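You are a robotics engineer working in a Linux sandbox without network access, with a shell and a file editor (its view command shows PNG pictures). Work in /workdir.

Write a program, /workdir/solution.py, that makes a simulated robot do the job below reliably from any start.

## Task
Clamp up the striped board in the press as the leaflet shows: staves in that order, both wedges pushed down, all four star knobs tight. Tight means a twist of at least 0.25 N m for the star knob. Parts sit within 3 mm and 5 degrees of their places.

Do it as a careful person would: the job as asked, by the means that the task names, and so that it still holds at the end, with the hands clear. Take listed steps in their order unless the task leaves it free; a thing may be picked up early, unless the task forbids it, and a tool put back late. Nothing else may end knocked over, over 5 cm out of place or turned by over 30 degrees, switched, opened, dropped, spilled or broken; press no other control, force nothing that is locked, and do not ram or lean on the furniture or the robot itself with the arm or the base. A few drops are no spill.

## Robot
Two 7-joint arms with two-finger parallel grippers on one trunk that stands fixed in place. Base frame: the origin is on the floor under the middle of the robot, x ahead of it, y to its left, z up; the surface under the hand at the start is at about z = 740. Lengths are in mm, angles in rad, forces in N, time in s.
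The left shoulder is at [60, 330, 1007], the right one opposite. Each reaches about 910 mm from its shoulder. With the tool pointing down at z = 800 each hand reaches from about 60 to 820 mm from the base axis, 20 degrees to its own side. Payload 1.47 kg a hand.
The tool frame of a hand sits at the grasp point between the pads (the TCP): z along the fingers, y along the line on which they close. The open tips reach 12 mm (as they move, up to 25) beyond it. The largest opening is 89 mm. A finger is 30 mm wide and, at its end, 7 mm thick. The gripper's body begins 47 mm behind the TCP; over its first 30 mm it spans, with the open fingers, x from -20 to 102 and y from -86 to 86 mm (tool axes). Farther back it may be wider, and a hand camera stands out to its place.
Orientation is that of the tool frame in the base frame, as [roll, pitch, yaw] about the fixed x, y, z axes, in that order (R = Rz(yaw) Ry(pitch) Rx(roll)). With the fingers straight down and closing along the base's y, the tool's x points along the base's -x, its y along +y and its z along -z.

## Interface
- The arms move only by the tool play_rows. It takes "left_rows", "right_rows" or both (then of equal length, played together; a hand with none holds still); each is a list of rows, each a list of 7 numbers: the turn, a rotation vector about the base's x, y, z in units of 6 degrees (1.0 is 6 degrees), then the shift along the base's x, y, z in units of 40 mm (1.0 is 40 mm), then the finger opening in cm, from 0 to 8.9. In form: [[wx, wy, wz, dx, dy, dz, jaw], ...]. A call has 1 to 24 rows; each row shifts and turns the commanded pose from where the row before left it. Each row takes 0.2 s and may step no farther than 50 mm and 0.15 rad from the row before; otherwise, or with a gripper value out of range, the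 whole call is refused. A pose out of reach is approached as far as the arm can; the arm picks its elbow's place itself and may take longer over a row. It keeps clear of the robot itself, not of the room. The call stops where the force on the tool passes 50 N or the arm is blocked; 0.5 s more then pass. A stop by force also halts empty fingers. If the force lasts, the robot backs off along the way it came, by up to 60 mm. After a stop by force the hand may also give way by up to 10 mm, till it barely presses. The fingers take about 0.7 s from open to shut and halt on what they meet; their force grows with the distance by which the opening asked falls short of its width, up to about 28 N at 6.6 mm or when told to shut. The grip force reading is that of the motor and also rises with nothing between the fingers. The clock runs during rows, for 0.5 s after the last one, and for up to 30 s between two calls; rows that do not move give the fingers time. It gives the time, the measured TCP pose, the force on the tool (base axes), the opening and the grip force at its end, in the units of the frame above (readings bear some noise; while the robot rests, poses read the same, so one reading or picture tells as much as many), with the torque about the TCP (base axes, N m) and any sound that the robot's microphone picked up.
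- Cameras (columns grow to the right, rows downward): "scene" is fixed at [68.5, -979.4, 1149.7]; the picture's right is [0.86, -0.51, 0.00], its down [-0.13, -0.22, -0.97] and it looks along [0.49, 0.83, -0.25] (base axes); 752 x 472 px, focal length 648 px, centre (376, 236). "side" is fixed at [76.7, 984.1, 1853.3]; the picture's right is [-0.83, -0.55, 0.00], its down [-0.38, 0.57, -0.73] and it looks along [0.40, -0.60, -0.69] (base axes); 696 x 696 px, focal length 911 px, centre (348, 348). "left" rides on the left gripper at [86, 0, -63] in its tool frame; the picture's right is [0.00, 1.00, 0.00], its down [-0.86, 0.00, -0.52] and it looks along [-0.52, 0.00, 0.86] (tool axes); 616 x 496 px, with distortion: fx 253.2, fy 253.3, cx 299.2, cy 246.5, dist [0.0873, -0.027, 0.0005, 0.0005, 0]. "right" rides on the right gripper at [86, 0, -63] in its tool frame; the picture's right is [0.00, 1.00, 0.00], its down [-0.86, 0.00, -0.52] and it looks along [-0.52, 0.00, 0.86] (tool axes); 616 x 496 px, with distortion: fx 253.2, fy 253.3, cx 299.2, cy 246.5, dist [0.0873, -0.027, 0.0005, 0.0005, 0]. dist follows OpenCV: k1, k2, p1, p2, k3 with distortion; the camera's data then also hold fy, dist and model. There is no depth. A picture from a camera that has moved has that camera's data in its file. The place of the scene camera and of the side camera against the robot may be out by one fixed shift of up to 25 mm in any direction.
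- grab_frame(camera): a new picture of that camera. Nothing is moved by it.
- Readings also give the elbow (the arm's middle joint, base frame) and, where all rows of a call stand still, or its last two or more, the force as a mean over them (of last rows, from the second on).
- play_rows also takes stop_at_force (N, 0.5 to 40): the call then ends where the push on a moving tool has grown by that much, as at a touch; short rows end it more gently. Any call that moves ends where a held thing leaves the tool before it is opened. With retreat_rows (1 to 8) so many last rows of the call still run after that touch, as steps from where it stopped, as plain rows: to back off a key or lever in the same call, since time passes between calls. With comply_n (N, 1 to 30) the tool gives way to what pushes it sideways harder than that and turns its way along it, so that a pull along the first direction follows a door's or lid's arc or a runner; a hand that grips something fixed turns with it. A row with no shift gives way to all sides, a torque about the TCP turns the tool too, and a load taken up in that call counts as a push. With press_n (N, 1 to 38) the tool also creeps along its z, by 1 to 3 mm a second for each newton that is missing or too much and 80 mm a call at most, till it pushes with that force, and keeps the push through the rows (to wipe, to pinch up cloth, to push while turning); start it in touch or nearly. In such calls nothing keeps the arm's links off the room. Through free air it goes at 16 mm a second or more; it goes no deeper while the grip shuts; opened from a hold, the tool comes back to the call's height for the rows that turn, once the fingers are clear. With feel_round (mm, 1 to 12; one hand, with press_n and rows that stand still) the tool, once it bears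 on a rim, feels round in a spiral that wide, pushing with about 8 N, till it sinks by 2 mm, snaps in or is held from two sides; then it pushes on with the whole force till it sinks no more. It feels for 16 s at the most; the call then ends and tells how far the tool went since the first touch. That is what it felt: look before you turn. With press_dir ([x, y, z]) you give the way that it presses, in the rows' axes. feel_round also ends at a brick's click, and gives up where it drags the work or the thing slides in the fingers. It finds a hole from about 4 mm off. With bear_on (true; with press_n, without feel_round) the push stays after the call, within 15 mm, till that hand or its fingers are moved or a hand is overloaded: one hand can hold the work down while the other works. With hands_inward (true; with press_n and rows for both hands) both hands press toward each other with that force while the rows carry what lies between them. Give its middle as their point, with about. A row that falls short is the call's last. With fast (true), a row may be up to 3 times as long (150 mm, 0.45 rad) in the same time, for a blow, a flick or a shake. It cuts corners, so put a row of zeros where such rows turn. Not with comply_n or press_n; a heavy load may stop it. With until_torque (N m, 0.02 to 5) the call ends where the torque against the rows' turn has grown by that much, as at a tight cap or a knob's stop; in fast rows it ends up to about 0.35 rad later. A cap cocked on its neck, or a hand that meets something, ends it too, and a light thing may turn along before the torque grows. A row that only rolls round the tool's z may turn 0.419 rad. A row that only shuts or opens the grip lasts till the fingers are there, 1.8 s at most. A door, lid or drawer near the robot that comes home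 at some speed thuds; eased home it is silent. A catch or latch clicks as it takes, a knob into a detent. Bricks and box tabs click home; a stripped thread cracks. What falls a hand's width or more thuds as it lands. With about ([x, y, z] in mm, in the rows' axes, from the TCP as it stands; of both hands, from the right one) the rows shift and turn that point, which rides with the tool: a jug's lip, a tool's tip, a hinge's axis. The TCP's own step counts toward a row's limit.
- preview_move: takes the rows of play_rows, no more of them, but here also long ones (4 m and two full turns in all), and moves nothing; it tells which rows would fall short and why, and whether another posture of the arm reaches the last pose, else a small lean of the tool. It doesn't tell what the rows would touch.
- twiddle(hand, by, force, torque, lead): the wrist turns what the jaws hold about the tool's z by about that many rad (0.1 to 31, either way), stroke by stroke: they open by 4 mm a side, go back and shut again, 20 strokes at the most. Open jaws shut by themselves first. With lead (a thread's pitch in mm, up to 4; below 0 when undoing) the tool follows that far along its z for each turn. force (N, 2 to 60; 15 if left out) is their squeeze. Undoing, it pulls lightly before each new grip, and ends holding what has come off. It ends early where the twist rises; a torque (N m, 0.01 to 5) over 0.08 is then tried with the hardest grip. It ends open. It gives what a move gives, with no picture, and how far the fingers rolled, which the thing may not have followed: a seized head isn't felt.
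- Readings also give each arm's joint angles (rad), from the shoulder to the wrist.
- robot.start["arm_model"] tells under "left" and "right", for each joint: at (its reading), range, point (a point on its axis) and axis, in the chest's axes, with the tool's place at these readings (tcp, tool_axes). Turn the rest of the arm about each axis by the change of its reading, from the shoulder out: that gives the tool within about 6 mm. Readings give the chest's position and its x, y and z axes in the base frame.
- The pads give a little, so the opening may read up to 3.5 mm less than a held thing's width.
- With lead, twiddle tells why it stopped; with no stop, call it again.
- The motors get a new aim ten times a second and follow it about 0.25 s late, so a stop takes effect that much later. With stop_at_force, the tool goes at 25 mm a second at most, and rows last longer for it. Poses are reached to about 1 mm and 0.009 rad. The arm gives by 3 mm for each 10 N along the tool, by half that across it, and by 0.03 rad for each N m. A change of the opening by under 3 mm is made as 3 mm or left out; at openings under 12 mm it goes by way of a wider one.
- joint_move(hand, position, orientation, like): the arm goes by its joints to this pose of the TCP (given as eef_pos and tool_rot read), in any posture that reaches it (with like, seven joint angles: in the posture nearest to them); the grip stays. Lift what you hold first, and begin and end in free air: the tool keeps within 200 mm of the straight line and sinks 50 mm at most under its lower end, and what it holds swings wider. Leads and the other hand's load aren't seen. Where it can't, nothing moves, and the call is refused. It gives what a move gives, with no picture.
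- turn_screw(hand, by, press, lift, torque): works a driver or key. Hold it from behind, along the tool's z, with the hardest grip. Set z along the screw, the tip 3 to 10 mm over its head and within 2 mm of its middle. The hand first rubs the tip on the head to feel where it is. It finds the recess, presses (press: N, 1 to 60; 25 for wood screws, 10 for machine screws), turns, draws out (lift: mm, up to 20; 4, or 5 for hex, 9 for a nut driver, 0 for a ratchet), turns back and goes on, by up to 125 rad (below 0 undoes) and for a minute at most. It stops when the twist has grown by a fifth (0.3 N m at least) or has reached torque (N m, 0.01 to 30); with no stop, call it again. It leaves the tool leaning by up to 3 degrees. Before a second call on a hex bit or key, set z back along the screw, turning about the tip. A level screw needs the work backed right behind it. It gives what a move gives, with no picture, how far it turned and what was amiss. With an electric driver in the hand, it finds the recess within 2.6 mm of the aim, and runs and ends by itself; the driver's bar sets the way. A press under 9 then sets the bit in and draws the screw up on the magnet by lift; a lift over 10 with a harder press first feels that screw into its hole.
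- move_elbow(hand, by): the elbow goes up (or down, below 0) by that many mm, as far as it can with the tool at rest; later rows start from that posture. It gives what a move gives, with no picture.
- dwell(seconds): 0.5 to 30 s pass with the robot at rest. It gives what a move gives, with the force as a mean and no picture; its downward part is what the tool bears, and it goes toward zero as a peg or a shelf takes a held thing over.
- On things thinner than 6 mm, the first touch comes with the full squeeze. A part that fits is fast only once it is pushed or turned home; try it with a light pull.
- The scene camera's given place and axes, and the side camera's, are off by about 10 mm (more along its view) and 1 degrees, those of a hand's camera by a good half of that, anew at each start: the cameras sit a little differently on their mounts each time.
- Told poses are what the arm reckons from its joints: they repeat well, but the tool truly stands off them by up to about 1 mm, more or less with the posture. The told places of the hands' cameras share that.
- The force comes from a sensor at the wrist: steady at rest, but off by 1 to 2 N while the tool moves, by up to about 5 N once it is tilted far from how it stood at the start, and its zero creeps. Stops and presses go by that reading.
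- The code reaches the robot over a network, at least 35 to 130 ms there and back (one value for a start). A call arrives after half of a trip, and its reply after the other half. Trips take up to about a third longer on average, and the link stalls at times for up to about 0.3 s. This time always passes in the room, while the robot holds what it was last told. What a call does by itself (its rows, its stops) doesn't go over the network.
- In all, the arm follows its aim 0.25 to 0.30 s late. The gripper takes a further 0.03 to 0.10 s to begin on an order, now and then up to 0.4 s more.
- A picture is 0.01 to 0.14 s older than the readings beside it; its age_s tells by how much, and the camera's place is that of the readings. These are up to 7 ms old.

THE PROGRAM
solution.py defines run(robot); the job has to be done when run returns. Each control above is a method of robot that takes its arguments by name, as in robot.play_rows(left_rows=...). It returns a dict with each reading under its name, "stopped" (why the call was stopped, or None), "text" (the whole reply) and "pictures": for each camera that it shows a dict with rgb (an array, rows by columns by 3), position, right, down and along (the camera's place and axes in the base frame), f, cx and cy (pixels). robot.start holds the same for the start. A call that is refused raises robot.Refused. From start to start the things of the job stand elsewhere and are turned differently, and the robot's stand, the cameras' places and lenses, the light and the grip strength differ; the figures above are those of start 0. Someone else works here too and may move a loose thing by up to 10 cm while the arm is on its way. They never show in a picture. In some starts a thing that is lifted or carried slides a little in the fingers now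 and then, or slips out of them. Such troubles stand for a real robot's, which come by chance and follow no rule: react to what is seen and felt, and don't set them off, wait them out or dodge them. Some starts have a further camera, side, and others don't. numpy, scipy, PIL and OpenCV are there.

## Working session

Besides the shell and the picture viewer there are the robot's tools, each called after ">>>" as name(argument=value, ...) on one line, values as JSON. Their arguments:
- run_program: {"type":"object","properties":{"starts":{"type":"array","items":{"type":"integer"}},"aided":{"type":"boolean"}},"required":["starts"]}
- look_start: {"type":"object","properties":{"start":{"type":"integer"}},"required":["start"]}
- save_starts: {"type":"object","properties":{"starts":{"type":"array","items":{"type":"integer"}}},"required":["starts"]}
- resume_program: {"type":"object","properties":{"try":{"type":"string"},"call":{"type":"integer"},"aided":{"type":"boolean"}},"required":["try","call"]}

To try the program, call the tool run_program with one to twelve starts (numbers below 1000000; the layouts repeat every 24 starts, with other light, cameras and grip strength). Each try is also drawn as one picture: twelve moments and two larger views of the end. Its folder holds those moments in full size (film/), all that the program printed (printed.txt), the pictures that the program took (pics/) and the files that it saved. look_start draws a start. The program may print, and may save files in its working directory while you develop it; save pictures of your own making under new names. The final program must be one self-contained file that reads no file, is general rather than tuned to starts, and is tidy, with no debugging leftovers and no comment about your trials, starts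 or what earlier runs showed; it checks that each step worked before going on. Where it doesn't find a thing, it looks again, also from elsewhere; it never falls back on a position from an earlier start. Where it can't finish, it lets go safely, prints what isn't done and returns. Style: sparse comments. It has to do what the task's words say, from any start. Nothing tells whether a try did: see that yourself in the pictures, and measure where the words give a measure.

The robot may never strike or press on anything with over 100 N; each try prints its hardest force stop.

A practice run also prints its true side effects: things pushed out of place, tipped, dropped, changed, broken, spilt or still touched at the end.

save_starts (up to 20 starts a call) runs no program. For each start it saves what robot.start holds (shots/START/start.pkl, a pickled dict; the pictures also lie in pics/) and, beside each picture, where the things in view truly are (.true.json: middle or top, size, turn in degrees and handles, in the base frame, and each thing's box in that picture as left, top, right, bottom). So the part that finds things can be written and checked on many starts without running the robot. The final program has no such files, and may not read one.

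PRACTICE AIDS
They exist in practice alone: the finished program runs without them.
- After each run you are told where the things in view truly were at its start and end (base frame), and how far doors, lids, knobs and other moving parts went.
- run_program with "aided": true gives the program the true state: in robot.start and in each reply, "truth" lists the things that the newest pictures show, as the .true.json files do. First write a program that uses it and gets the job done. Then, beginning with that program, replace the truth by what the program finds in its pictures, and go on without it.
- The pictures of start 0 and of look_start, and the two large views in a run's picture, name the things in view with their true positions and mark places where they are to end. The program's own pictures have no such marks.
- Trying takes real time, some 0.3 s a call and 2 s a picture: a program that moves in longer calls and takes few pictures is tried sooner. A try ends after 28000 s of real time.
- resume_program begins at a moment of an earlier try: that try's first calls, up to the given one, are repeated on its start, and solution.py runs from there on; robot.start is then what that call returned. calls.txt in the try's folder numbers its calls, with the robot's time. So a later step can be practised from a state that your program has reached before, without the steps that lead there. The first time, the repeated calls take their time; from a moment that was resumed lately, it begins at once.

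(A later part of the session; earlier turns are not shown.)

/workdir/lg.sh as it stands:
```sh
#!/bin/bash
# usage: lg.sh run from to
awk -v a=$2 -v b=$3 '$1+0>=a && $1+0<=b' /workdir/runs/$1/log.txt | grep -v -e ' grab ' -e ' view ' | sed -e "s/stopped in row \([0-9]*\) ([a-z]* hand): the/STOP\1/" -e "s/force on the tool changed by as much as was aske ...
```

>>> run_program(starts=[366,368,379,374,372,370,364,367], aided=true)

```text
start 366: the program ran to its end; ended at 1461 s after 922 calls; force stops 0; side effects: none; picture: runs/050_start366/film.png
truly, at the start (base frame, mm): walnut stave middle [720.0, 389.0, 751.0], turned -75.0 degrees; ash stave middle [809.0, 313.0, 751.0], turned -95.0 degrees; padauk stave middle [534.0, 381.0, 751.0], turned -100.0 degrees; walnut stave middle [658.0, 350.0, 751.0], turned -90.0 degrees; padauk stave middle [374.0, 154.0, 751.0], turned -150.0 degrees; ash stave middle [612.0, 367.0, 751.0], turned -91.0 degrees; walnut stave middle [446.0, -200.0, 751.0], turned 158.0 degrees; yellow wedge middle [841.0, -238.0, 765.0], turned 56.0 degrees; blue clamping bar middle [690.0, -168.0, 751.0], turned -105.0 degrees; yellow wedge middle [404.0, -331.0, 765.0], turned 16.0 degrees; blue clamping bar middle [357.0, 44.0, 751.0], turned -87.0 degrees; star knob middle [739.0, -328.0, 771.0], turned -83.0 degrees; star knob middle [747.0, -397.0, 771.0], turned -83.0 degrees; star knob middle [809.0, -319.0, 771.0], turned -83.0 degrees; star knob middle [817.0, -389.0, 771.0], turned -83.0 degrees; cell cover middle [440.0, -860.0, 751.0], turned -90.0 degrees
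truly, at the end (base frame, mm): walnut stave middle [721.0, 49.0, 769.0], turned 90.0 degrees; ash stave middle [617.0, 50.0, 769.0], turned -90.0 degrees; padauk stave middle [674.0, 50.0, 769.0], turned -90.0 degrees; walnut stave middle [657.0, 50.0, 769.0], turned -90.0 degrees; padauk stave middle [640.0, 50.0, 769.0], turned 90.0 degrees; ash stave middle [697.0, 49.0, 769.0], turned -90.0 degrees; walnut stave middle [593.0, 51.0, 769.0], turned 90.0 degrees; yellow wedge middle [568.0, 93.0, 783.0], turned -90.0 degrees; blue clamping bar middle [647.0, -44.0, 791.0], turned -90.0 degrees; yellow wedge middle [568.0, 9.0, 783.0], turned -90.0 degrees; blue clamping bar middle [647.0, 144.0, 791.0], turned -90.0 degrees; star knob middle [549.0, 145.0, 820.0], turned -30.0 degrees; star knob middle [549.0, -45.0, 820.0], turned 1.0 degrees; star knob middle [745.0, -45.0, 820.0], turned -28.0 degrees; star knob middle [745.0, 145.0, 820.0], turned -21.0 degrees; cell cover middle [440.0, -860.0, 751.0], turned -90.0 degrees
5 the padauk slipped out; 7 the walnut slipped out; 7 the walnut is not in its place; 7 the walnut is not in its place; 7 the walnut is not in its place; 7 the walnut is not in its place; 7 the walnut is not in its place; 7 the walnut is not in its place; 7 the walnut is not in its place; 7 the walnut is not in its place; 7 the walnut is not in its place; 7 the walnut is not in its place; 7 the walnut is not in its place; 7 the walnut is not in its place; 15 the knob slipped out; 22 the knob slipped out; done

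start 368: the program ran to its end; ended at 890 s after 585 calls; force stops 0; side effects: none; picture: runs/050_start368/film.png
truly, at the start (base frame, mm): walnut stave middle [490.0, 368.0, 751.0], turned 98.0 degrees; ash stave middle [802.0, 445.0, 751.0], turned 62.0 degrees; padauk stave middle [553.0, 408.0, 751.0], turned -86.0 degrees; walnut stave middle [679.0, 383.0, 751.0], turned -78.0 degrees; padauk stave middle [369.0, 343.0, 751.0], turned -119.0 degrees; ash stave middle [610.0, 406.0, 751.0], turned -93.0 degrees; walnut stave middle [466.0, -234.0, 751.0], turned 21.0 degrees; yellow wedge middle [444.0, 44.0, 765.0], turned 45.0 degrees; blue clamping bar middle [693.0, -93.0, 751.0], turned -84.0 degrees; yellow wedge middle [626.0, -394.0, 765.0], turned -142.0 degrees; blue clamping bar middle [670.0, -154.0, 751.0], turned -90.0 degrees; star knob middle [762.0, -233.0, 771.0], turned -83.0 degrees; star knob middle [770.0, -303.0, 771.0], turned -83.0 degrees; star knob middle [832.0, -225.0, 771.0], turned -83.0 degrees; star knob middle [840.0, -295.0, 771.0], turned -83.0 degrees; cell cover middle [440.0, -810.0, 751.0], turned -90.0 degrees
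truly, at the end (base frame, mm): walnut stave middle [657.0, 99.0, 769.0], turned 90.0 degrees; ash stave middle [617.0, 99.0, 769.0], turned -90.0 degrees; padauk stave middle [674.0, 99.0, 769.0], turned -90.0 degrees; walnut stave middle [721.0, 101.0, 769.0], turned -90.0 degrees; padauk stave middle [640.0, 100.0, 769.0], turned -90.0 degrees; ash stave middle [697.0, 98.0, 769.0], turned -90.0 degrees; walnut stave middle [593.0, 99.0, 769.0], turned 90.0 degrees; yellow wedge middle [568.0, 143.0, 783.0], turned -90.0 degrees; blue clamping bar middle [648.0, 5.0, 791.0], turned -90.0 degrees; yellow wedge middle [568.0, 59.0, 783.0], turned -90.0 degrees; blue clamping bar middle [646.0, 195.0, 791.0], turned -90.0 degrees; star knob middle [549.0, 5.0, 820.0], turned -161.0 degrees; star knob middle [549.0, 195.0, 820.0], turned -2.0 degrees; star knob middle [745.0, 5.0, 820.0], turned -40.0 degrees; star knob middle [745.0, 195.0, 820.0], turned -120.0 degrees; cell cover middle [440.0, -810.0, 751.0], turned -90.0 degrees
5 the fingers met something on their way down; 5 the padauk slipped out; 7 the walnut slipped out; 13 the knob slipped out; 20 the knob slipped out; done

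start 379: the program ran to its end; ended at 1152 s after 733 calls; force stops 0; side effects: none; picture: runs/050_start379/film.png
truly, at the start (base frame, mm): walnut stave middle [767.0, 448.0, 751.0], turned -110.0 degrees; ash stave middle [878.0, 474.0, 751.0], turned -95.0 degrees; padauk stave middle [384.0, 437.0, 751.0], turned -79.0 degrees; walnut stave middle [668.0, 495.0, 751.0], turned -93.0 degrees; padauk stave middle [518.0, 509.0, 751.0], turned 81.0 degrees; ash stave middle [601.0, 454.0, 751.0], turned -89.0 degrees; walnut stave middle [481.0, -191.0, 751.0], turned 90.0 degrees; yellow wedge middle [623.0, -375.0, 765.0], turned -89.0 degrees; blue clamping bar middle [625.0, -36.0, 751.0], turned -87.0 degrees; yellow wedge middle [368.0, -114.0, 765.0], turned 74.0 degrees; blue clamping bar middle [685.0, -110.0, 751.0], turned -96.0 degrees; star knob middle [677.0, -194.0, 771.0], turned -88.0 degrees; star knob middle [679.0, -264.0, 771.0], turned -88.0 degrees; star knob middle [747.0, -192.0, 771.0], turned -88.0 degrees; star knob middle [749.0, -262.0, 771.0], turned -88.0 degrees; knob holder middle [666.0, -230.0, 755.0], turned -88.0 degrees
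truly, at the end (base frame, mm): walnut stave middle [657.0, 149.0, 769.0], turned -90.0 degrees; ash stave middle [617.0, 149.0, 769.0], turned -90.0 degrees; padauk stave middle [640.0, 148.0, 769.0], turned -90.0 degrees; walnut stave middle [721.0, 148.0, 769.0], turned -90.0 degrees; padauk stave middle [674.0, 149.0, 769.0], turned 90.0 degrees; ash stave middle [697.0, 149.0, 769.0], turned -90.0 degrees; walnut stave middle [593.0, 151.0, 769.0], turned 90.0 degrees; yellow wedge middle [568.0, 109.0, 783.0], turned -90.0 degrees; blue clamping bar middle [648.0, 55.0, 791.0], turned -90.0 degrees; yellow wedge middle [568.0, 192.0, 783.0], turned -90.0 degrees; blue clamping bar middle [647.0, 244.0, 791.0], turned -90.0 degrees; star knob middle [549.0, 245.0, 820.0], turned -139.0 degrees; star knob middle [745.0, 55.0, 820.0], turned -140.0 degrees; star knob middle [549.0, 55.0, 820.0], turned 30.0 degrees; star knob middle [745.0, 245.0, 820.0], turned 119.0 degrees; cell cover middle [440.0, -760.0, 751.0], turned -90.0 degrees
6 the ash slipped out; 12 the bar slipped out; 13 the knob slipped out; 22 the knob slipped out; done

start 374: the program ran to its end; ended at 1117 s after 715 calls; force stops 0; side effects: none; picture: runs/050_start374/film.png
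truly, at the start (base frame, mm): walnut stave middle [756.0, 400.0, 751.0], turned -90.0 degrees; ash stave middle [878.0, 486.0, 751.0], turned 42.0 degrees; padauk stave middle [731.0, 263.0, 751.0], turned 1.0 degrees; walnut stave middle [660.0, 532.0, 751.0], turned 83.0 degrees; padauk stave middle [560.0, 403.0, 751.0], turned -109.0 degrees; ash stave middle [447.0, 381.0, 751.0], turned -70.0 degrees; walnut stave middle [428.0, -67.0, 751.0], turned -17.0 degrees; yellow wedge middle [896.0, -258.0, 765.0], turned 115.0 degrees; blue clamping bar middle [497.0, 133.0, 751.0], turned 155.0 degrees; yellow wedge middle [715.0, -106.0, 765.0], turned 15.0 degrees; blue clamping bar middle [732.0, -416.0, 751.0], turned -68.0 degrees; star knob middle [646.0, -217.0, 771.0], turned -75.0 degrees; star knob middle [664.0, -285.0, 771.0], turned -75.0 degrees; star knob middle [713.0, -199.0, 771.0], turned -75.0 degrees; star knob middle [732.0, -266.0, 771.0], turned -75.0 degrees; cell cover middle [490.0, -810.0, 751.0], turned -90.0 degrees
truly, at the end (base frame, mm): walnut stave middle [771.0, 99.0, 769.0], turned 90.0 degrees; ash stave middle [667.0, 99.0, 769.0], turned -90.0 degrees; padauk stave middle [690.0, 100.0, 769.0], turned 90.0 degrees; walnut stave middle [707.0, 100.0, 769.0], turned 90.0 degrees; padauk stave middle [724.0, 100.0, 769.0], turned -90.0 degrees; ash stave middle [747.0, 100.0, 769.0], turned 90.0 degrees; walnut stave middle [643.0, 100.0, 769.0], turned 90.0 degrees; yellow wedge middle [618.0, 142.0, 783.0], turned -90.0 degrees; blue clamping bar middle [698.0, 195.0, 791.0], turned 90.0 degrees; yellow wedge middle [618.0, 58.0, 783.0], turned -90.0 degrees; blue clamping bar middle [698.0, 5.0, 791.0], turned -90.0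 degrees; star knob middle [795.0, 195.0, 820.0], turned 130.0 degrees; star knob middle [795.0, 5.0, 820.0], turned -119.0 degrees; star knob middle [599.0, 195.0, 820.0], turned 30.0 degrees; star knob middle [599.0, 5.0, 820.0], turned 20.0 degrees; cell cover middle [490.0, -810.0, 751.0], turned -90.0 degrees
7 the walnut slipped out; 11 the bar slipped out; 15 the knob slipped out; 22 the knob slipped out; done

start 372: the program ran to its end; ended at 1809 s after 1090 calls; force stops 0; side effects: none; picture: runs/050_start372/film.png
truly, at the start (base frame, mm): walnut stave middle [622.0, 154.0, 751.0], turned 2.0 degrees; ash stave middle [838.0, 355.0, 751.0], turned 17.0 degrees; padauk stave middle [357.0, 313.0, 751.0], turned 174.0 degrees; walnut stave middle [665.0, 324.0, 751.0], turned -86.0 degrees; padauk stave middle [380.0, 117.0, 751.0], turned -103.0 degrees; ash stave middle [608.0, 315.0, 751.0], turned -91.0 degrees; walnut stave middle [411.0, -408.0, 751.0], turned -84.0 degrees; yellow wedge middle [465.0, -126.0, 765.0], turned -45.0 degrees; blue clamping bar middle [637.0, -195.0, 751.0], turned -84.0 degrees; yellow wedge middle [352.0, -104.0, 765.0], turned 47.0 degrees; blue clamping bar middle [698.0, -275.0, 751.0], turned -97.0 degrees; star knob middle [732.0, -373.0, 771.0], turned -76.0 degrees; star knob middle [750.0, -440.0, 771.0], turned -76.0 degrees; star knob middle [800.0, -355.0, 771.0], turned -76.0 degrees; star knob middle [818.0, -423.0, 771.0], turned -76.0 degrees; knob holder middle [729.0, -410.0, 755.0], turned -76.0 degrees
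truly, at the end (base frame, mm): walnut stave middle [593.0, 0.0, 769.0], turned -90.0 degrees; ash stave middle [617.0, 1.0, 769.0], turned -90.0 degrees; padauk stave middle [640.0, 0.0, 769.0], turned 90.0 degrees; walnut stave middle [721.0, 1.0, 769.0], turned -90.0 degrees; padauk stave middle [674.0, 0.0, 769.0], turned -90.0 degrees; ash stave middle [697.0, 0.0, 769.0], turned 90.0 degrees; walnut stave middle [657.0, 1.0, 769.0], turned -90.0 degrees; yellow wedge middle [568.0, -41.0, 783.0], turned -90.0 degrees; blue clamping bar middle [648.0, 95.0, 791.0], turned -90.0 degrees; yellow wedge middle [568.0, 42.0, 783.0], turned -90.0 degrees; blue clamping bar middle [648.0, -94.0, 791.0], turned -90.0 degrees; star knob middle [431.0, 1.0, 751.0], turned -111.0 degrees; star knob middle [549.0, -95.0, 820.0], turned 66.0 degrees; star knob middle [745.0, -95.0, 820.0], turned -16.0 degrees; star knob middle [733.0, -206.0, 751.0], turned -37.0 degrees; knob holder middle [729.0, -410.0, 755.0], turned -76.0 degrees
1 the walnut slipped out; 5 the padauk slipped out; 5 the padauk slipped out; 11 the bar slipped out; 13 the knob slipped out; 20 the knob slipped out; 20 the fingers met something on their way down; 20 the fingers met something on their way down; 20 the fingers met something on their way down; 20 the fingers met something on their way down; 20 the fingers met something on their way down; 20 the fingers met something on their way down; 20 the fingers met something on their way down; 20 the fingers met something on their way down; 20 the fingers met something on their way down; 20 the fingers met something on their way down; 20 the fingers met something on their way down; 20 the fingers met something on their way down; 20 the fingers met something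 on their way down; 20 the fingers met something on their way down; 20 the fingers met something on their way down;

start 370: the program ran to its end; ended at 1066 s after 659 calls; force stops 0; side effects: none; picture: runs/050_start370/film.png
truly, at the start (base frame, mm): walnut stave middle [710.0, 305.0, 751.0], turned -92.0 degrees; ash stave middle [754.0, 279.0, 751.0], turned -90.0 degrees; padauk stave middle [563.0, 423.0, 751.0], turned -122.0 degrees; walnut stave middle [900.0, 337.0, 751.0], turned 94.0 degrees; padauk stave middle [380.0, 139.0, 751.0], turned 91.0 degrees; ash stave middle [569.0, 189.0, 751.0], turned 21.0 degrees; walnut stave middle [379.0, -337.0, 751.0], turned -23.0 degrees; yellow wedge middle [892.0, -388.0, 765.0], turned -76.0 degrees; blue clamping bar middle [584.0, -174.0, 751.0], turned -102.0 degrees; yellow wedge middle [461.0, -96.0, 765.0], turned -62.0 degrees; blue clamping bar middle [676.0, -253.0, 751.0], turned -86.0 degrees; star knob middle [691.0, -326.0, 771.0], turned -90.0 degrees; star knob middle [690.0, -396.0, 771.0], turned -90.0 degrees; star knob middle [761.0, -327.0, 771.0], turned -90.0 degrees; star knob middle [760.0, -397.0, 771.0], turned -90.0 degrees; cell cover middle [440.0, -910.0, 751.0], turned -90.0 degrees
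truly, at the end (base frame, mm): walnut stave middle [657.0, -1.0, 769.0], turned -90.0 degrees; ash stave middle [617.0, -1.0, 769.0], turned 90.0 degrees; padauk stave middle [674.0, 0.0, 769.0], turned -90.0 degrees; walnut stave middle [593.0, -1.0, 769.0], turned 90.0 degrees; padauk stave middle [640.0, -2.0, 769.0], turned 90.0 degrees; ash stave middle [697.0, -2.0, 769.0], turned 90.0 degrees; walnut stave middle [721.0, 1.0, 769.0], turned -90.0 degrees; yellow wedge middle [568.0, 43.0, 783.0], turned -90.0 degrees; blue clamping bar middle [647.0, 95.0, 791.0], turned -90.0 degrees; yellow wedge middle [568.0, -42.0, 783.0], turned -90.0 degrees; blue clamping bar middle [648.0, -94.0, 791.0], turned -90.0 degrees; star knob middle [745.0, -95.0, 820.0], turned -118.0 degrees; star knob middle [549.0, 95.0, 820.0], turned -30.0 degrees; star knob middle [549.0, -95.0, 820.0], turned 1.0 degrees; star knob middle [745.0, 95.0, 820.0], turned -91.0 degrees; walnut panel middle [550.0, 941.0, 749.0], turned -90.0 degrees
3 the padauk slipped out; 6 the ash slipped out; 15 the knob slipped out; 22 the knob slipped out; done

start 364: the program ran to its end; ended at 1170 s after 735 calls; force stops 0; side effects: none; picture: runs/050_start364/film.png
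truly, at the start (base frame, mm): walnut stave middle [705.0, 413.0, 751.0], turned -92.0 degrees; ash stave middle [780.0, 416.0, 751.0], turned 104.0 degrees; padauk stave middle [597.0, 479.0, 751.0], turned -91.0 degrees; walnut stave middle [636.0, 452.0, 751.0], turned -89.0 degrees; padauk stave middle [472.0, 456.0, 751.0], turned -79.0 degrees; ash stave middle [361.0, 194.0, 751.0], turned 115.0 degrees; walnut stave middle [389.0, -226.0, 751.0], turned 96.0 degrees; yellow wedge middle [842.0, -263.0, 765.0], turned 44.0 degrees; blue clamping bar middle [604.0, -31.0, 751.0], turned -101.0 degrees; yellow wedge middle [557.0, -347.0, 765.0], turned 10.0 degrees; blue clamping bar middle [681.0, -103.0, 751.0], turned -89.0 degrees; star knob middle [671.0, -176.0, 771.0], turned -84.0 degrees; star knob middle [678.0, -246.0, 771.0], turned -84.0 degrees; star knob middle [741.0, -169.0, 771.0], turned -84.0 degrees; star knob middle [748.0, -239.0, 771.0], turned -84.0 degrees; cell cover middle [440.0, -760.0, 751.0], turned -90.0 degrees
truly, at the end (base frame, mm): walnut stave middle [721.0, 149.0, 769.0], turned -90.0 degrees; ash stave middle [617.0, 150.0, 769.0], turned -90.0 degrees; padauk stave middle [640.0, 150.0, 769.0], turned -90.0 degrees; walnut stave middle [657.0, 149.0, 769.0], turned -90.0 degrees; padauk stave middle [674.0, 151.0, 769.0], turned -90.0 degrees; ash stave middle [697.0, 150.0, 769.0], turned 90.0 degrees; walnut stave middle [593.0, 150.0, 769.0], turned 90.0 degrees; yellow wedge middle [568.0, 191.0, 783.0], turned -90.0 degrees; blue clamping bar middle [648.0, 56.0, 791.0], turned -90.0 degrees; yellow wedge middle [568.0, 108.0, 783.0], turned -90.0 degrees; blue clamping bar middle [647.0, 245.0, 791.0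], turned -90.0 degrees; star knob middle [549.0, 245.0, 820.0], turned 113.0 degrees; star knob middle [745.0, 55.0, 820.0], turned 40.0 degrees; star knob middle [549.0, 55.0, 820.0], turned 49.0 degrees; star knob middle [745.0, 245.0, 820.0], turned -170.0 degrees; cell cover middle [440.0, -760.0, 751.0], turned -90.0 degrees
6 the ash slipped out; 9 the wedge slipped out; 9 the wedge slipped out; 13 the knob slipped out; 20 the knob slipped out; done

start 367: the program ran to its end; ended at 1071 s after 703 calls; force stops 0; side effects: none; picture: runs/050_start367/film.png
truly, at the start (base frame, mm): walnut stave middle [759.0, 337.0, 751.0], turned -89.0 degrees; ash stave middle [857.0, 372.0, 751.0], turned -76.0 degrees; padauk stave middle [558.0, 336.0, 751.0], turned -88.0 degrees; walnut stave middle [716.0, 334.0, 751.0], turned -90.0 degrees; padauk stave middle [412.0, 280.0, 751.0], turned -68.0 degrees; ash stave middle [608.0, 338.0, 751.0], turned -92.0 degrees; walnut stave middle [373.0, 42.0, 751.0], turned -107.0 degrees; yellow wedge middle [520.0, -255.0, 765.0], turned -5.0 degrees; blue clamping bar middle [691.0, -143.0, 751.0], turned -84.0 degrees; yellow wedge middle [547.0, -432.0, 765.0], turned 71.0 degrees; blue clamping bar middle [425.0, -231.0, 751.0], turned 165.0 degrees; star knob middle [685.0, -222.0, 771.0], turned -87.0 degrees; star knob middle [689.0, -292.0, 771.0], turned -87.0 degrees; star knob middle [755.0, -218.0, 771.0], turned -87.0 degrees; star knob middle [759.0, -288.0, 771.0], turned -87.0 degrees; knob holder middle [675.0, -258.0, 755.0], turned -87.0 degrees
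truly, at the end (base frame, mm): walnut stave middle [657.0, 50.0, 769.0], turned -90.0 degrees; ash stave middle [617.0, 50.0, 769.0], turned 90.0 degrees; padauk stave middle [674.0, 51.0, 769.0], turned -90.0 degrees; walnut stave middle [721.0, 50.0, 769.0], turned 90.0 degrees; padauk stave middle [640.0, 50.0, 769.0], turned -90.0 degrees; ash stave middle [697.0, 49.0, 769.0], turned -90.0 degrees; walnut stave middle [593.0, 51.0, 769.0], turned -90.0 degrees; yellow wedge middle [568.0, 9.0, 783.0], turned -90.0 degrees; blue clamping bar middle [647.0, -45.0, 791.0], turned -90.0 degrees; yellow wedge middle [568.0, 93.0, 783.0], turned -90.0 degrees; blue clamping bar middle [648.0, 146.0, 791.0], turned -90.0 degrees; star knob middle [745.0, 145.0, 820.0], turned -49.0 degrees; star knob middle [549.0, 145.0, 820.0], turned 111.0 degrees; star knob middle [745.0, -45.0, 820.0], turned -49.0 degrees; star knob middle [549.0, -45.0, 820.0], turned 9.0 degrees; cell cover middle [440.0, -860.0, 751.0], turned -90.0 degrees
5 the padauk slipped out; 6 the ash slipped out; 12 the bar slipped out; 12 the bar still lies on the press; 12 the bar slipped out; 13 the knob slipped out; 22 the knob slipped out; done
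```

```bash
cd /workdir; grep -e plan -e TROUBLE -e located -e confirm -e pushed -e dropped -e ' lower' runs/050_start366/log.txt | awk '$1>220 && $1<420' | sed 's/  */ /g' | cut -c1-175 | head -40; echo; grep -e plan -e TROUBLE -e located -e dropped -e 'update knob' runs/050_start372/log.txt | awk '$1>700' | sed 's/  */ /g' | cut -c1-185 | head -36
```

```text
 231 392.0 TROUBLE the walnut slipped out
 231 392.0 dropped walnut <512.6 -73.9 847.1 | -0.3 -3.3 124.2>
 240 403.5 located walnut 0.89 <500.5 -111.2 748.6 | 0.0 0.0 144.4>
 240 403.5 plan left walnut True 8.92 <500.5 -111.2 748.6 | 0.0 0.0 144.4> <498.7 -109.9 778.9 y-35.6 t20.0> 32.00 <582.7 50.1 769.0 | 0.0 0.0 89.9>
 257 430.6 lower [-0. -0. 0.4]
 266 444.2 pushed 7.55 [-1.4 -0.1 0.4]
 270 447.3 confirm walnut 0.40 0.41 [-0.2 1.6 0.7] 0.01
 270 447.3 TROUBLE the walnut is not in its place
 270 447.3 dropped walnut <593.6 51.6 769.7 | 0.3 -0.2 89.9>
 280 459.9 located walnut 0.86 <586.4 51.6 770.1 | 0.0 0.0 -86.2>
 286 474.5 pushed 7.15 [-1.7 -0.2 0.3]
 290 477.6 confirm walnut 0.40 0.42 [-0.1 1.6 0.4] 0.01
 290 477.6 TROUBLE the walnut is not in its place
 290 477.6 dropped walnut <593.6 51.7 769.4 | 0.2 -0.3 89.9>
 300 490.1 located walnut 0.86 <586.5 51.6 770.2 | 0.0 0.0 -86.2>
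 306 505.1 pushed 7.25 [-1.5 -0.1 0.5]
 310 508.4 confirm walnut 0.41 0.43 [-0.2 1.5 0.6] 0.01
 310 508.4 TROUBLE the walnut is not in its place
 310 508.4 dropped walnut <593.6 51.6 769.6 | 0.3 -0.3 90.0>
 320 520.9 located walnut 0.86 <586.5 51.6 770.0 | 0.0 0.0 -86.1>
 326 535.4 pushed 7.55 [-1.7 -0.3 0.3]
 330 538.5 confirm walnut 0.41 0.41 [-0.2 1.5 0.6] 0.01
 330 538.5 TROUBLE the walnut is not in its place
 330 538.5 dropped walnut <593.6 51.6 769.6 | 0.2 -0.3 90.1>
 340 551.1 located walnut 0.85 <586.5 51.5 769.7 | 0.0 0.0 -86.2>
 346 565.8 pushed 7.25 [-1.9 -0.2 -0.2]
 350 568.9 confirm walnut 0.40 0.42 [0.3 1.1 0.9] 0.01
 350 568.9 TROUBLE the walnut is not in its place
 350 568.9 dropped walnut <594.1 51.2 769.9 | 0.2 -0.2 90.0>
 360 581.6 located walnut 0.85 <586.6 51.5 769.7 | 0.0 0.0 -86.1>
 365 594.6 pushed 7.55 [-1.9 -0.1 0.7]
 369 597.7 confirm walnut 0.40 0.41 [-0.3 1.3 0.5] 0.01
 369 597.7 TROUBLE the walnut is not in its place
 369 597.7 dropped walnut <593.5 51.3 769.5 | 0.2 -0.3 90.1>
 379 610.4 located walnut 0.85 <586.7 51.4 769.6 | 0.0 0.0 -86.2>
 386 625.7 pushed 7.45 [-1.4 -0.2 -0.1]
 390 628.8 confirm walnut 0.40 0.41 [-0.3 1.2 0.5] 0.01
 390 628.8 TROUBLE the walnut is not in its place
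 390 628.8 dropped walnut <593.4 51.2 769.5 | 0.2 -0.2 90.0>
 400 641.4 located walnut 0.85 <586.4 51.1 770.1 | 0.0 0.0 -86.2>

 711 1113.3 plan right knob True 1.25 <800.6 -355.2 771.0 | 0.0 0.0 44.2> <797.3 -355.5 790.8 y4.2 t12.0> 58.00 <745.3 -95.1 828.0 | 0.0 0.0 -0.0>
 714 1120.0 update knob 0.85 <800.5 -355.9 771.0 | 0.0 0.0 44.0> [-0.1 -0.7 0. ]
 714 1120.0 update knob 0.85 <817.7 -424.2 771.0 | 0.0 0.0 43.9> [-0.2 -0.8 0. ]
 730 1139.6 plan right knob True 1.74 <817.7 -424.2 771.0 | 0.0 0.0 43.9> <813.4 -423.8 791.4 y-6.1 t16.0> 58.00 <549.4 94.9 828.0 | 0.0 0.0 -0.0>
 733 1144.3 update knob 0.85 <817.5 -423.7 771.0 | 0.0 0.0 43.9> [-0.1 0.6 0. ]
 742 1157.5 TROUBLE the knob slipped out
 742 1157.5 dropped knob <695.1 -186.6 841.6 | 8.8 8.6 115.5>
 752 1169.0 located knob 0.84 <733.4 -206.2 751.9 y22.9 t0.0>
 752 1169.0 plan right knob False 9.52 <733.4 -206.2 751.9 y22.9 t0.0> <720.1 -211.8 764.6 y22.9 t70.0> 58.00 <430.0 -90.0 759.2 | -120.0 90.0 0.0>
 755 1183.4 update knob 0.83 <732.1 -206.6 751.9 y22.9 t0.0> [-1.2 -0.4 0. ]
 761 1191.7 TROUBLE the fingers met something on their way down
 761 1191.7 dropped knob <732.1 -206.6 751.9 y22.9 t0.0>
 776 1214.0 located knob 0.84 <733.0 -206.2 751.8 y142.9 t0.0>
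 776 1214.0 plan right knob False 9.77 <733.0 -206.2 751.8 y142.9 t0.0> <719.8 -211.8 764.5 y22.9 t70.0> 58.00 <430.0 -90.0 759.2 | -120.0 90.0 0.0>
 779 1229.0 update knob 0.81 <732.0 -206.7 751.8 y142.7 t0.0> [-1. -0.5 0. ]
 783 1235.1 TROUBLE the fingers met something on their way down
 783 1235.1 dropped knob <732.0 -206.7 751.8 y142.7 t0.0>
 798 1258.0 located knob 0.83 <733.1 -206.2 751.2 y142.5 t0.0>
 798 1258.0 plan right knob False 9.85 <733.1 -206.2 751.2 y142.5 t0.0> <717.2 -212.8 765.0 y22.5 t70.0> 58.00 <430.0 -90.0 759.2 | -135.0 90.0 0.0>
 801 1272.6 update knob 0.82 <732.1 -206.5 751.2 y143.0 t0.0> [-1. -0.3 0. ]
 807 1280.4 TROUBLE the fingers met something on their way down
 807 1280.4 dropped knob <732.1 -206.5 751.2 y143.0 t0.0>
 822 1303.0 located knob 0.84 <733.1 -206.2 751.9 y142.9 t0.0>
 822 1303.0 plan right knob False 9.40 <733.1 -206.2 751.9 y142.9 t0.0> <719.9 -211.8 764.7 y22.9 t70.0> 58.00 <430.0 -90.0 759.2 | -120.0 90.0 0.0>
 825 1317.6 update knob 0.81 <732.0 -206.8 751.9 y142.7 t0.0> [-1.1 -0.6 0. ]
 830 1324.5 TROUBLE the fingers met something on their way down
 830 1324.5 dropped knob <732.0 -206.8 751.9 y142.7 t0.0>
 845 1347.2 located knob 0.85 <733.2 -206.0 751.4 y143.4 t0.0>
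 845 1347.2 plan right knob False 9.87 <733.2 -206.0 751.4 y143.4 t0.0> <717.5 -212.8 765.2 y23.4 t70.0> 58.00 <430.0 -90.0 759.2 | -135.0 90.0 0.0>
 848 1361.8 update knob 0.82 <732.3 -206.6 751.4 y142.7 t0.0> [-1. -0.6 0. ]
 854 1370.4 TROUBLE the fingers met something on their way down
 854 1370.4 dropped knob <732.3 -206.6 751.4 y142.7 t0.0>
 869 1392.7 located knob 0.83 <733.0 -205.9 751.6 y143.1 t0.0>
 869 1392.7 plan right knob False 9.86 <733.0 -205.9 751.6 y143.1 t0.0> <717.2 -212.7 765.3 y23.1 t70.0> 58.00 <430.0 -90.0 759.2 | -135.0 90.0 0.0>
 872 1406.6 update knob 0.83 <732.1 -206.5 751.6 y142.9 t0.0> [-0.9 -0.6 0. ]
 879 1416.2 TROUBLE the fingers met something on their way down
```

```bash
cd /workdir; ./lg.sh 050_start366 250 270 | cut -c1-165; echo; ./lg.sh 050_start372 753 762 | cut -c1-175; python - <<'E'
import cv2,numpy as np
a=cv2.imread('runs/050_start366/v0270.jpg'); b=cv2.imread('runs/050_start366/v0280.jpg'); c=cv2.imread('runs/050_start372/v0755.jpg')
cv2.imwrite('tmp/a.png',cv2.resize(np.hstack([a,b,c]),None,fx=.7,fy=.7,interpolation=cv2.INTER_AREA))
E
```

```text
 250 422.9 . l 10 <580.4 51.6 835.2 y-90.2 t19.7> F [ 0. 0.4 -0.9] T -0.05 0.01 0.01 g 18.1 J-0.2,0.6,0.7,1.9,-0.1,0.7,-1.2 
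 251 423.7 . l 1 <580.6 51.8 835.4 y-90.0 t19.7> F [-0.1 0.3 -1.1] T -0.05 -0.01 0.01 g 18.1 J-0.2,0.6,0.7,1.9,-0.1,0.7,-1.2 
 252 423.7 hold 0.78 <-0.1 -0.0 0.0 | 0.0 -0.0 -0.1> 0.81 <0.9 0.0 2.2 | -0.0 -0.1 -0.0> 
 252 423.7 local press 0.83 247.21 <-0.2 0.8 0.0 | 0.0 0.0 0.2>
 253 424.8 . l 1 <581.0 51.6 825.9 y-90.0 t19.8> F [-0.1 0.6 -0.8] T -0.07 -0.01 0.02 g 18.1 J-0.2,0.6,0.7,1.9,-0.1,0.7,-1.2 
 254 425.6 . l 1 <580.3 53.0 825.1 y-89.5 t19.7> F [-0.1 0.1 -0.5] T 0.01 -0.03 0.02 g 18.1 J-0.2,0.6,0.7,1.9,-0.1,0.7,-1.1 
 255 426.6 . l 1 <579.8 51.5 824.6 y-90.1 t19.6> F [ 0. 0.2 -0.6] T -0.01 -0.02 0.01 g 18.1 J-0.2,0.6,0.7,1.9,-0.1,0.6,-1.2 
 256 427.4 . l 1 <579.9 52.7 825.7 y-89.5 t19.7> F [-0.5 0.2 -0.8] T -0.02 -0.06 0.03 g 18.1 J-0.2,0.6,0.7,1.9,-0.1,0.7,-1.1 
 256 427.4 settle [-0.2 0.6 0.2] [ 0.6 -0. 0.1]
 257 430.6 . l 13 <580.1 52.1 799.9 y-89.4 t19.7> F [-0.6 0.3 -0.7] T -0.03 -0.04 0.08 g 18.1 J-0.2,0.7,0.7,1.9,-0.1,0.6,-1.1 {'saf': 3} 
 257 430.6 lower [-0. -0. 0.4]
 258 432.1 . l 1 <580.0 52.0 799.7 y-89.5 t19.7> F [-0.4 0.3 -0.2] T -0.04 -0.06 0.04 g 22.1 J-0.2,0.7,0.7,1.9,-0.1,0.6,-1.1 
 259 433.1 . l 2 <579.7 52.7 834.4 y-89.5 t19.7> F [-0.3 0.7 -0.4] T -0.09 -0.05 0.04 g 22.1 J-0.2,0.6,0.7,1.9,-0.1,0.7,-1.1 
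 259 433.1 travel left 834.45 0 <551.4 50.2 820.0 y-0.1 t0.0>
 260 434.5 . l 0 <580.3 52.7 834.8 y-89.5 t19.8> F [ 0.1 -0.1 0. ] T 0.02 0.01 0.01 g 22.1 J0.2,0.5,0.3,1.9,0.3,0.7,-1.4 {'hand': 'left', 'by': 300} 
 261 438.2 . l 15 <551.4 50.5 819.9 y-0.2 t0.4> F [-0.2 -0.2 0.2] T 0.05 -0.02 0.02 g 0.0 J0.7,0.5,-0.2,1.8,0.1,0.8,0.4 
 262 439.1 . l 1 <551.8 50.4 815.2 y-0.3 t0.4> F [-0.3 -0.2 0.3] T 0.06 -0.04 0.02 g 0.0 J0.7,0.5,-0.2,1.8,0.1,0.8,0.4 
 263 439.9 . l 1 <551.0 50.1 817.0 y-0.3 t0.2> F [-0.5 0. 0.2] T 0.02 -0.08 0.00 g 0.0 J0.7,0.5,-0.2,1.8,0.1,0.8,0.4 
 264 440.8 . l 1 <550.9 50.6 815.2 y-0.3 t0.0> F [-0.1 -0.2 0.1] T 0.07 0.00 0.01 g 0.0 J0.7,0.5,-0.2,1.8,0.1,0.8,0.4 
 264 440.8 settle [-0.1 0.2 -0.8] [-0.3 0.1 -0. ]
 265 442.6 . l 6 <550.8 50.1 785.3 y-0.2 t0.0> F [-0.3 0.1 0. ] T 0.01 -0.05 0.02 g 0.0 J0.7,0.6,-0.2,1.8,0.1,0.8,0.4 {'saf': 6} 
 266 444.2 . l 3 <561.8 49.6 785.6 y-0.2 t0.1> F [-1.4 -0.1 0.4] T 0.02 -0.02 0.03 g 0.0 J0.7,0.6,-0.2,1.8,0.1,0.8,0.4 {'saf': 8} STOP3 force; the commanded pose now
 266 444.2 pushed 7.55 [-1.4 -0.1 0.4]
 267 445.1 . l 1 <558.7 50.2 785.6 y-0.3 t0.0> F [-0.2 -0.2 0.3] T 0.04 -0.02 0.02 g 0.0 J0.7,0.6,-0.2,1.8,0.1,0.8,0.4 
 268 446.5 . l 4 <558.3 50.4 845.7 y-0.2 t0.0> F [-0.3 -0.1 0. ] T 0.04 -0.03 0.02 g 0.0 J0.7,0.5,-0.2,1.8,0.1,0.9,0.4 
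 269 447.3 . l 1 <558.4 50.2 845.6 y-0.3 t0.0> F [-0.3 0. 0. ] T 0.03 -0.04 0.01 g 0.0 J0.7,0.5,-0.2,1.8,0.1,0.9,0.4 
 270 447.3 confirm walnut 0.40 0.41 [-0.2 1.6 0.7] 0.01
 270 447.3 TROUBLE the walnut is not in its place
 270 447.3 STEP 7 lay stave 7 (walnut)
 270 447.3 dropped walnut <593.6 51.6 769.7 | 0.3 -0.2 89.9>
 270 447.3 travel left 910.00 0 <558.1 70.1 910.0 y42.4 t15.0>

 753 1182.5 . r 18 <690.8 -224.2 839.2 y23.0 t70.2> F [ 0.4 0.5 -0.5] T 0.00 -0.04 -0.07 g 88.7 J-0.2,0.8,0.3,2.1,-0.4,-1.0,-0.1 
 754 1183.4 . r 1 <690.3 -223.9 838.6 y22.9 t70.0> F [ 0.4 0.8 -1. ] T 0.00 -0.11 -0.10 g 88.7 J-0.2,0.8,0.3,2.1,-0.4,-1.0,-0.1 
 755 1183.4 update knob 0.83 <732.1 -206.6 751.9 y22.9 t0.0> [-1.2 -0.4 0. ]
 756 1184.4 . r 1 <720.0 -211.0 814.8 y23.1 t70.1> F [-0.1 0.6 -0.7] T 0.00 -0.11 -0.10 g 57.7 J-0.2,0.9,0.3,2.0,-0.4,-0.9,-0.1 
 757 1185.5 . r 2 <719.9 -211.7 798.4 y23.0 t70.1> F [ 0. 0.5 -0.3] T -0.01 -0.05 -0.07 g 57.7 J-0.2,1.0,0.3,2.0,-0.4,-0.9,-0.1 
 758 1186.3 . r 1 <719.9 -211.8 798.5 y23.1 t70.0> F [ 0. 0.5 -0.5] T 0.00 -0.06 -0.07 g 57.7 J-0.2,1.0,0.3,2.0,-0.4,-0.9,-0.1 
 759 1187.2 . r 1 <718.9 -212.3 798.5 y22.9 t70.0> F [ 0.4 0.4 -0.5] T 0.01 -0.05 -0.04 g 57.7 J-0.2,1.0,0.3,2.0,-0.4,-0.9,-0.1 
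 759 1187.2 settle [-0.3 -0.3 -0.1] [0.1 0.3 0.1]
 760 1190.3 . r 7 <720.8 -213.5 785.1 y23.0 t70.5> F [ 0.5 0.4 -0.9] T 0.04 -0.11 -0.03 g 57.7 J-0.2,1.0,0.3,1.9,-0.4,-1.0,-0.2 {'saf': 6} STOP7 arm was blocked (forearm on so
 761 1191.7 . r 4 <720.3 -213.6 844.4 y22.9 t70.5> F [ 0.5 0.5 -1. ] T 0.02 -0.09 -0.05 g 57.7 J-0.2,0.9,0.3,2.0,-0.4,-0.9,-0.1 
 761 1191.7 TROUBLE the fingers met something on their way down
 761 1191.7 STEP 20 put on a front knob
 761 1191.7 dropped knob <732.1 -206.6 751.9 y22.9 t0.0>
 762 1194.8 . r 12 <720.8 -213.8 1059.2 y22.9 t70.5> F [ 0.1 0.7 -1. ] T 0.01 -0.12 -0.11 g 57.7 J-0.4,0.4,0.5,2.1,-0.6,-0.5,0.3 
```

View /workdir/tmp/a.png

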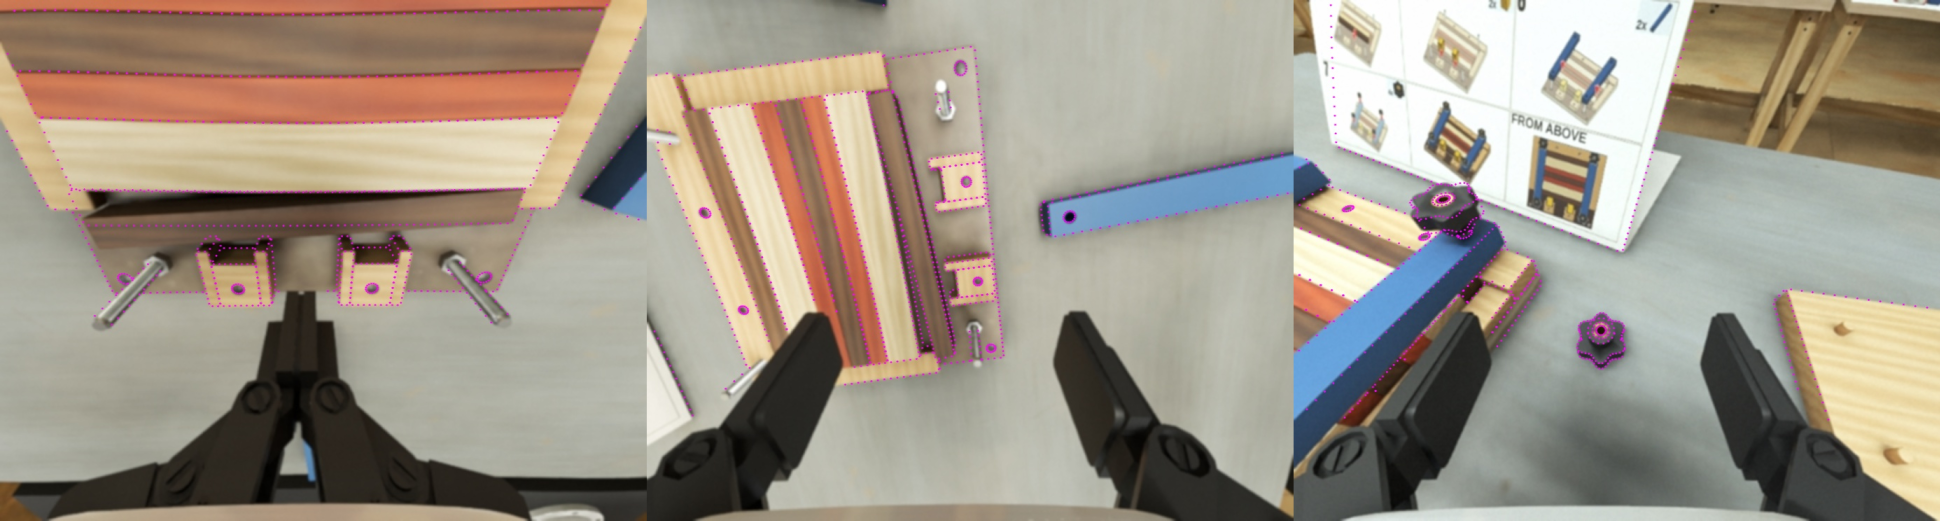

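```bash
cd /workdir; grep -h "arm was blocked" runs/0[0-5]*/log.txt | sed 's/.*STOP//; s/.*stopped in row [0-9]* //' | cut -c1-110 | sort | uniq -c; grep -l "arm was blocked" runs/0[0-5]*/log.txt; grep -l "blocked" runs/03[45]*/printed.txt; grep -h " pushed " runs/0[2-5]*/log.txt | awk '{print $4}' | sort -n | awk '{a[NR]=$1} END{print NR, a[1],a[int(NR*.01)],a[int(NR*.5)],a[int(NR*.9)],a[int(NR*.97)]; for(i=NR-25;i<=NR;i++) printf a[i]" "}'; echo; ./lg.sh 050_start366 490 530 | grep -e plan -e TROUBLE -e located -e confirm -e pushed; grep -n "def press_shape" -A24 src/a_geo.py
```

```text
     17 (right hand): the arm was blocked (forearm on something outside); the commanded pose is now the measured one
runs/023_start173/log.txt
runs/023_start182/log.txt
runs/050_start372/log.txt
480 -0.39 -0.26 0.27 0.71 1.20
0.95 0.95 0.95 0.95 0.96 0.96 1.02 1.07 1.11 1.12 1.20 1.30 3.95 7.15 7.25 7.25 7.25 7.35 7.35 7.45 7.45 7.55 7.55 7.55 7.55 25.23 
 492 779.3 confirm walnut 0.40 0.41 [-0.4 0.9 0.5] 0.01
 492 779.3 TROUBLE the walnut is not in its place
 502 792.0 located walnut 0.85 <586.5 50.9 770.9 | 0.0 0.0 -86.1>
 509 809.0 pushed -0.15 [-1.5 -0.2 0.1]
 513 812.1 confirm walnut 0.84 0.87 [0.1 0.3 0.7] 0.01
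 513 812.1 plan right wedge True 0.80 <404.3 -330.6 765.0 | 0.0 0.0 106.9> <404.3 -330.6 793.0 y106.9 t0.0> 46.00 <568.7 8.1 783.0 | 0.0 0.0 -0.1>
158:def press_shape():
159-    s = Shape().box(-208, 30, -135, 135, 0, BED).box(0, 30, -135, 135, BED, 36)
160-    for side, slot, stud_y in zip((-1, 1), SLOTS, BAR_Y):
161-        s.box(-142, 0, side * 112, side * 135, BED, 30)
162-        s.box(-204, -172, slot - 13, slot + 13, BED, 38)
163-        for cheek in (-1, 1):
164-            s.box(-204, -163.6, slot + cheek * 13, slot + cheek * 20, BED, 38)
165-        for x, foot in zip(STUD_X, (36, 25)):
166-            s.rod(x, stud_y, 4, foot, STUD_TOP - 1, weights=(0, 1, 0))
167-        s.room(STUD_X[1] - 7, STUD_X[1] + 7, stud_y - 7, stud_y + 7, BED, 25)
168-        s.mark(circle(-190.3, slot, 38, 3.8)).mark(circle(15, slot, 36, 3.8)).mark(circle(-196, side * 123, BED, 4.5))
169-    return s
170-
171-
172-def stick_shape(length, width, holes=()):
173-    s = Shape().box(-length / 2, length / 2, -width / 2, width / 2, -11, 11)
174-    for x in holes:
175-        for face in (-1, 1):
176-            s.mark(circle(x, 0, 11 * face, 5), (0, 0, face))
177-    return s
178-
179-
180-def wedge_shape():
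181-    """Its upright face looks along x."""
182-    foot = [(-6, -12, -25), (16, -12, -25), (16, 12, -25), (-6, 12, -25)]
```

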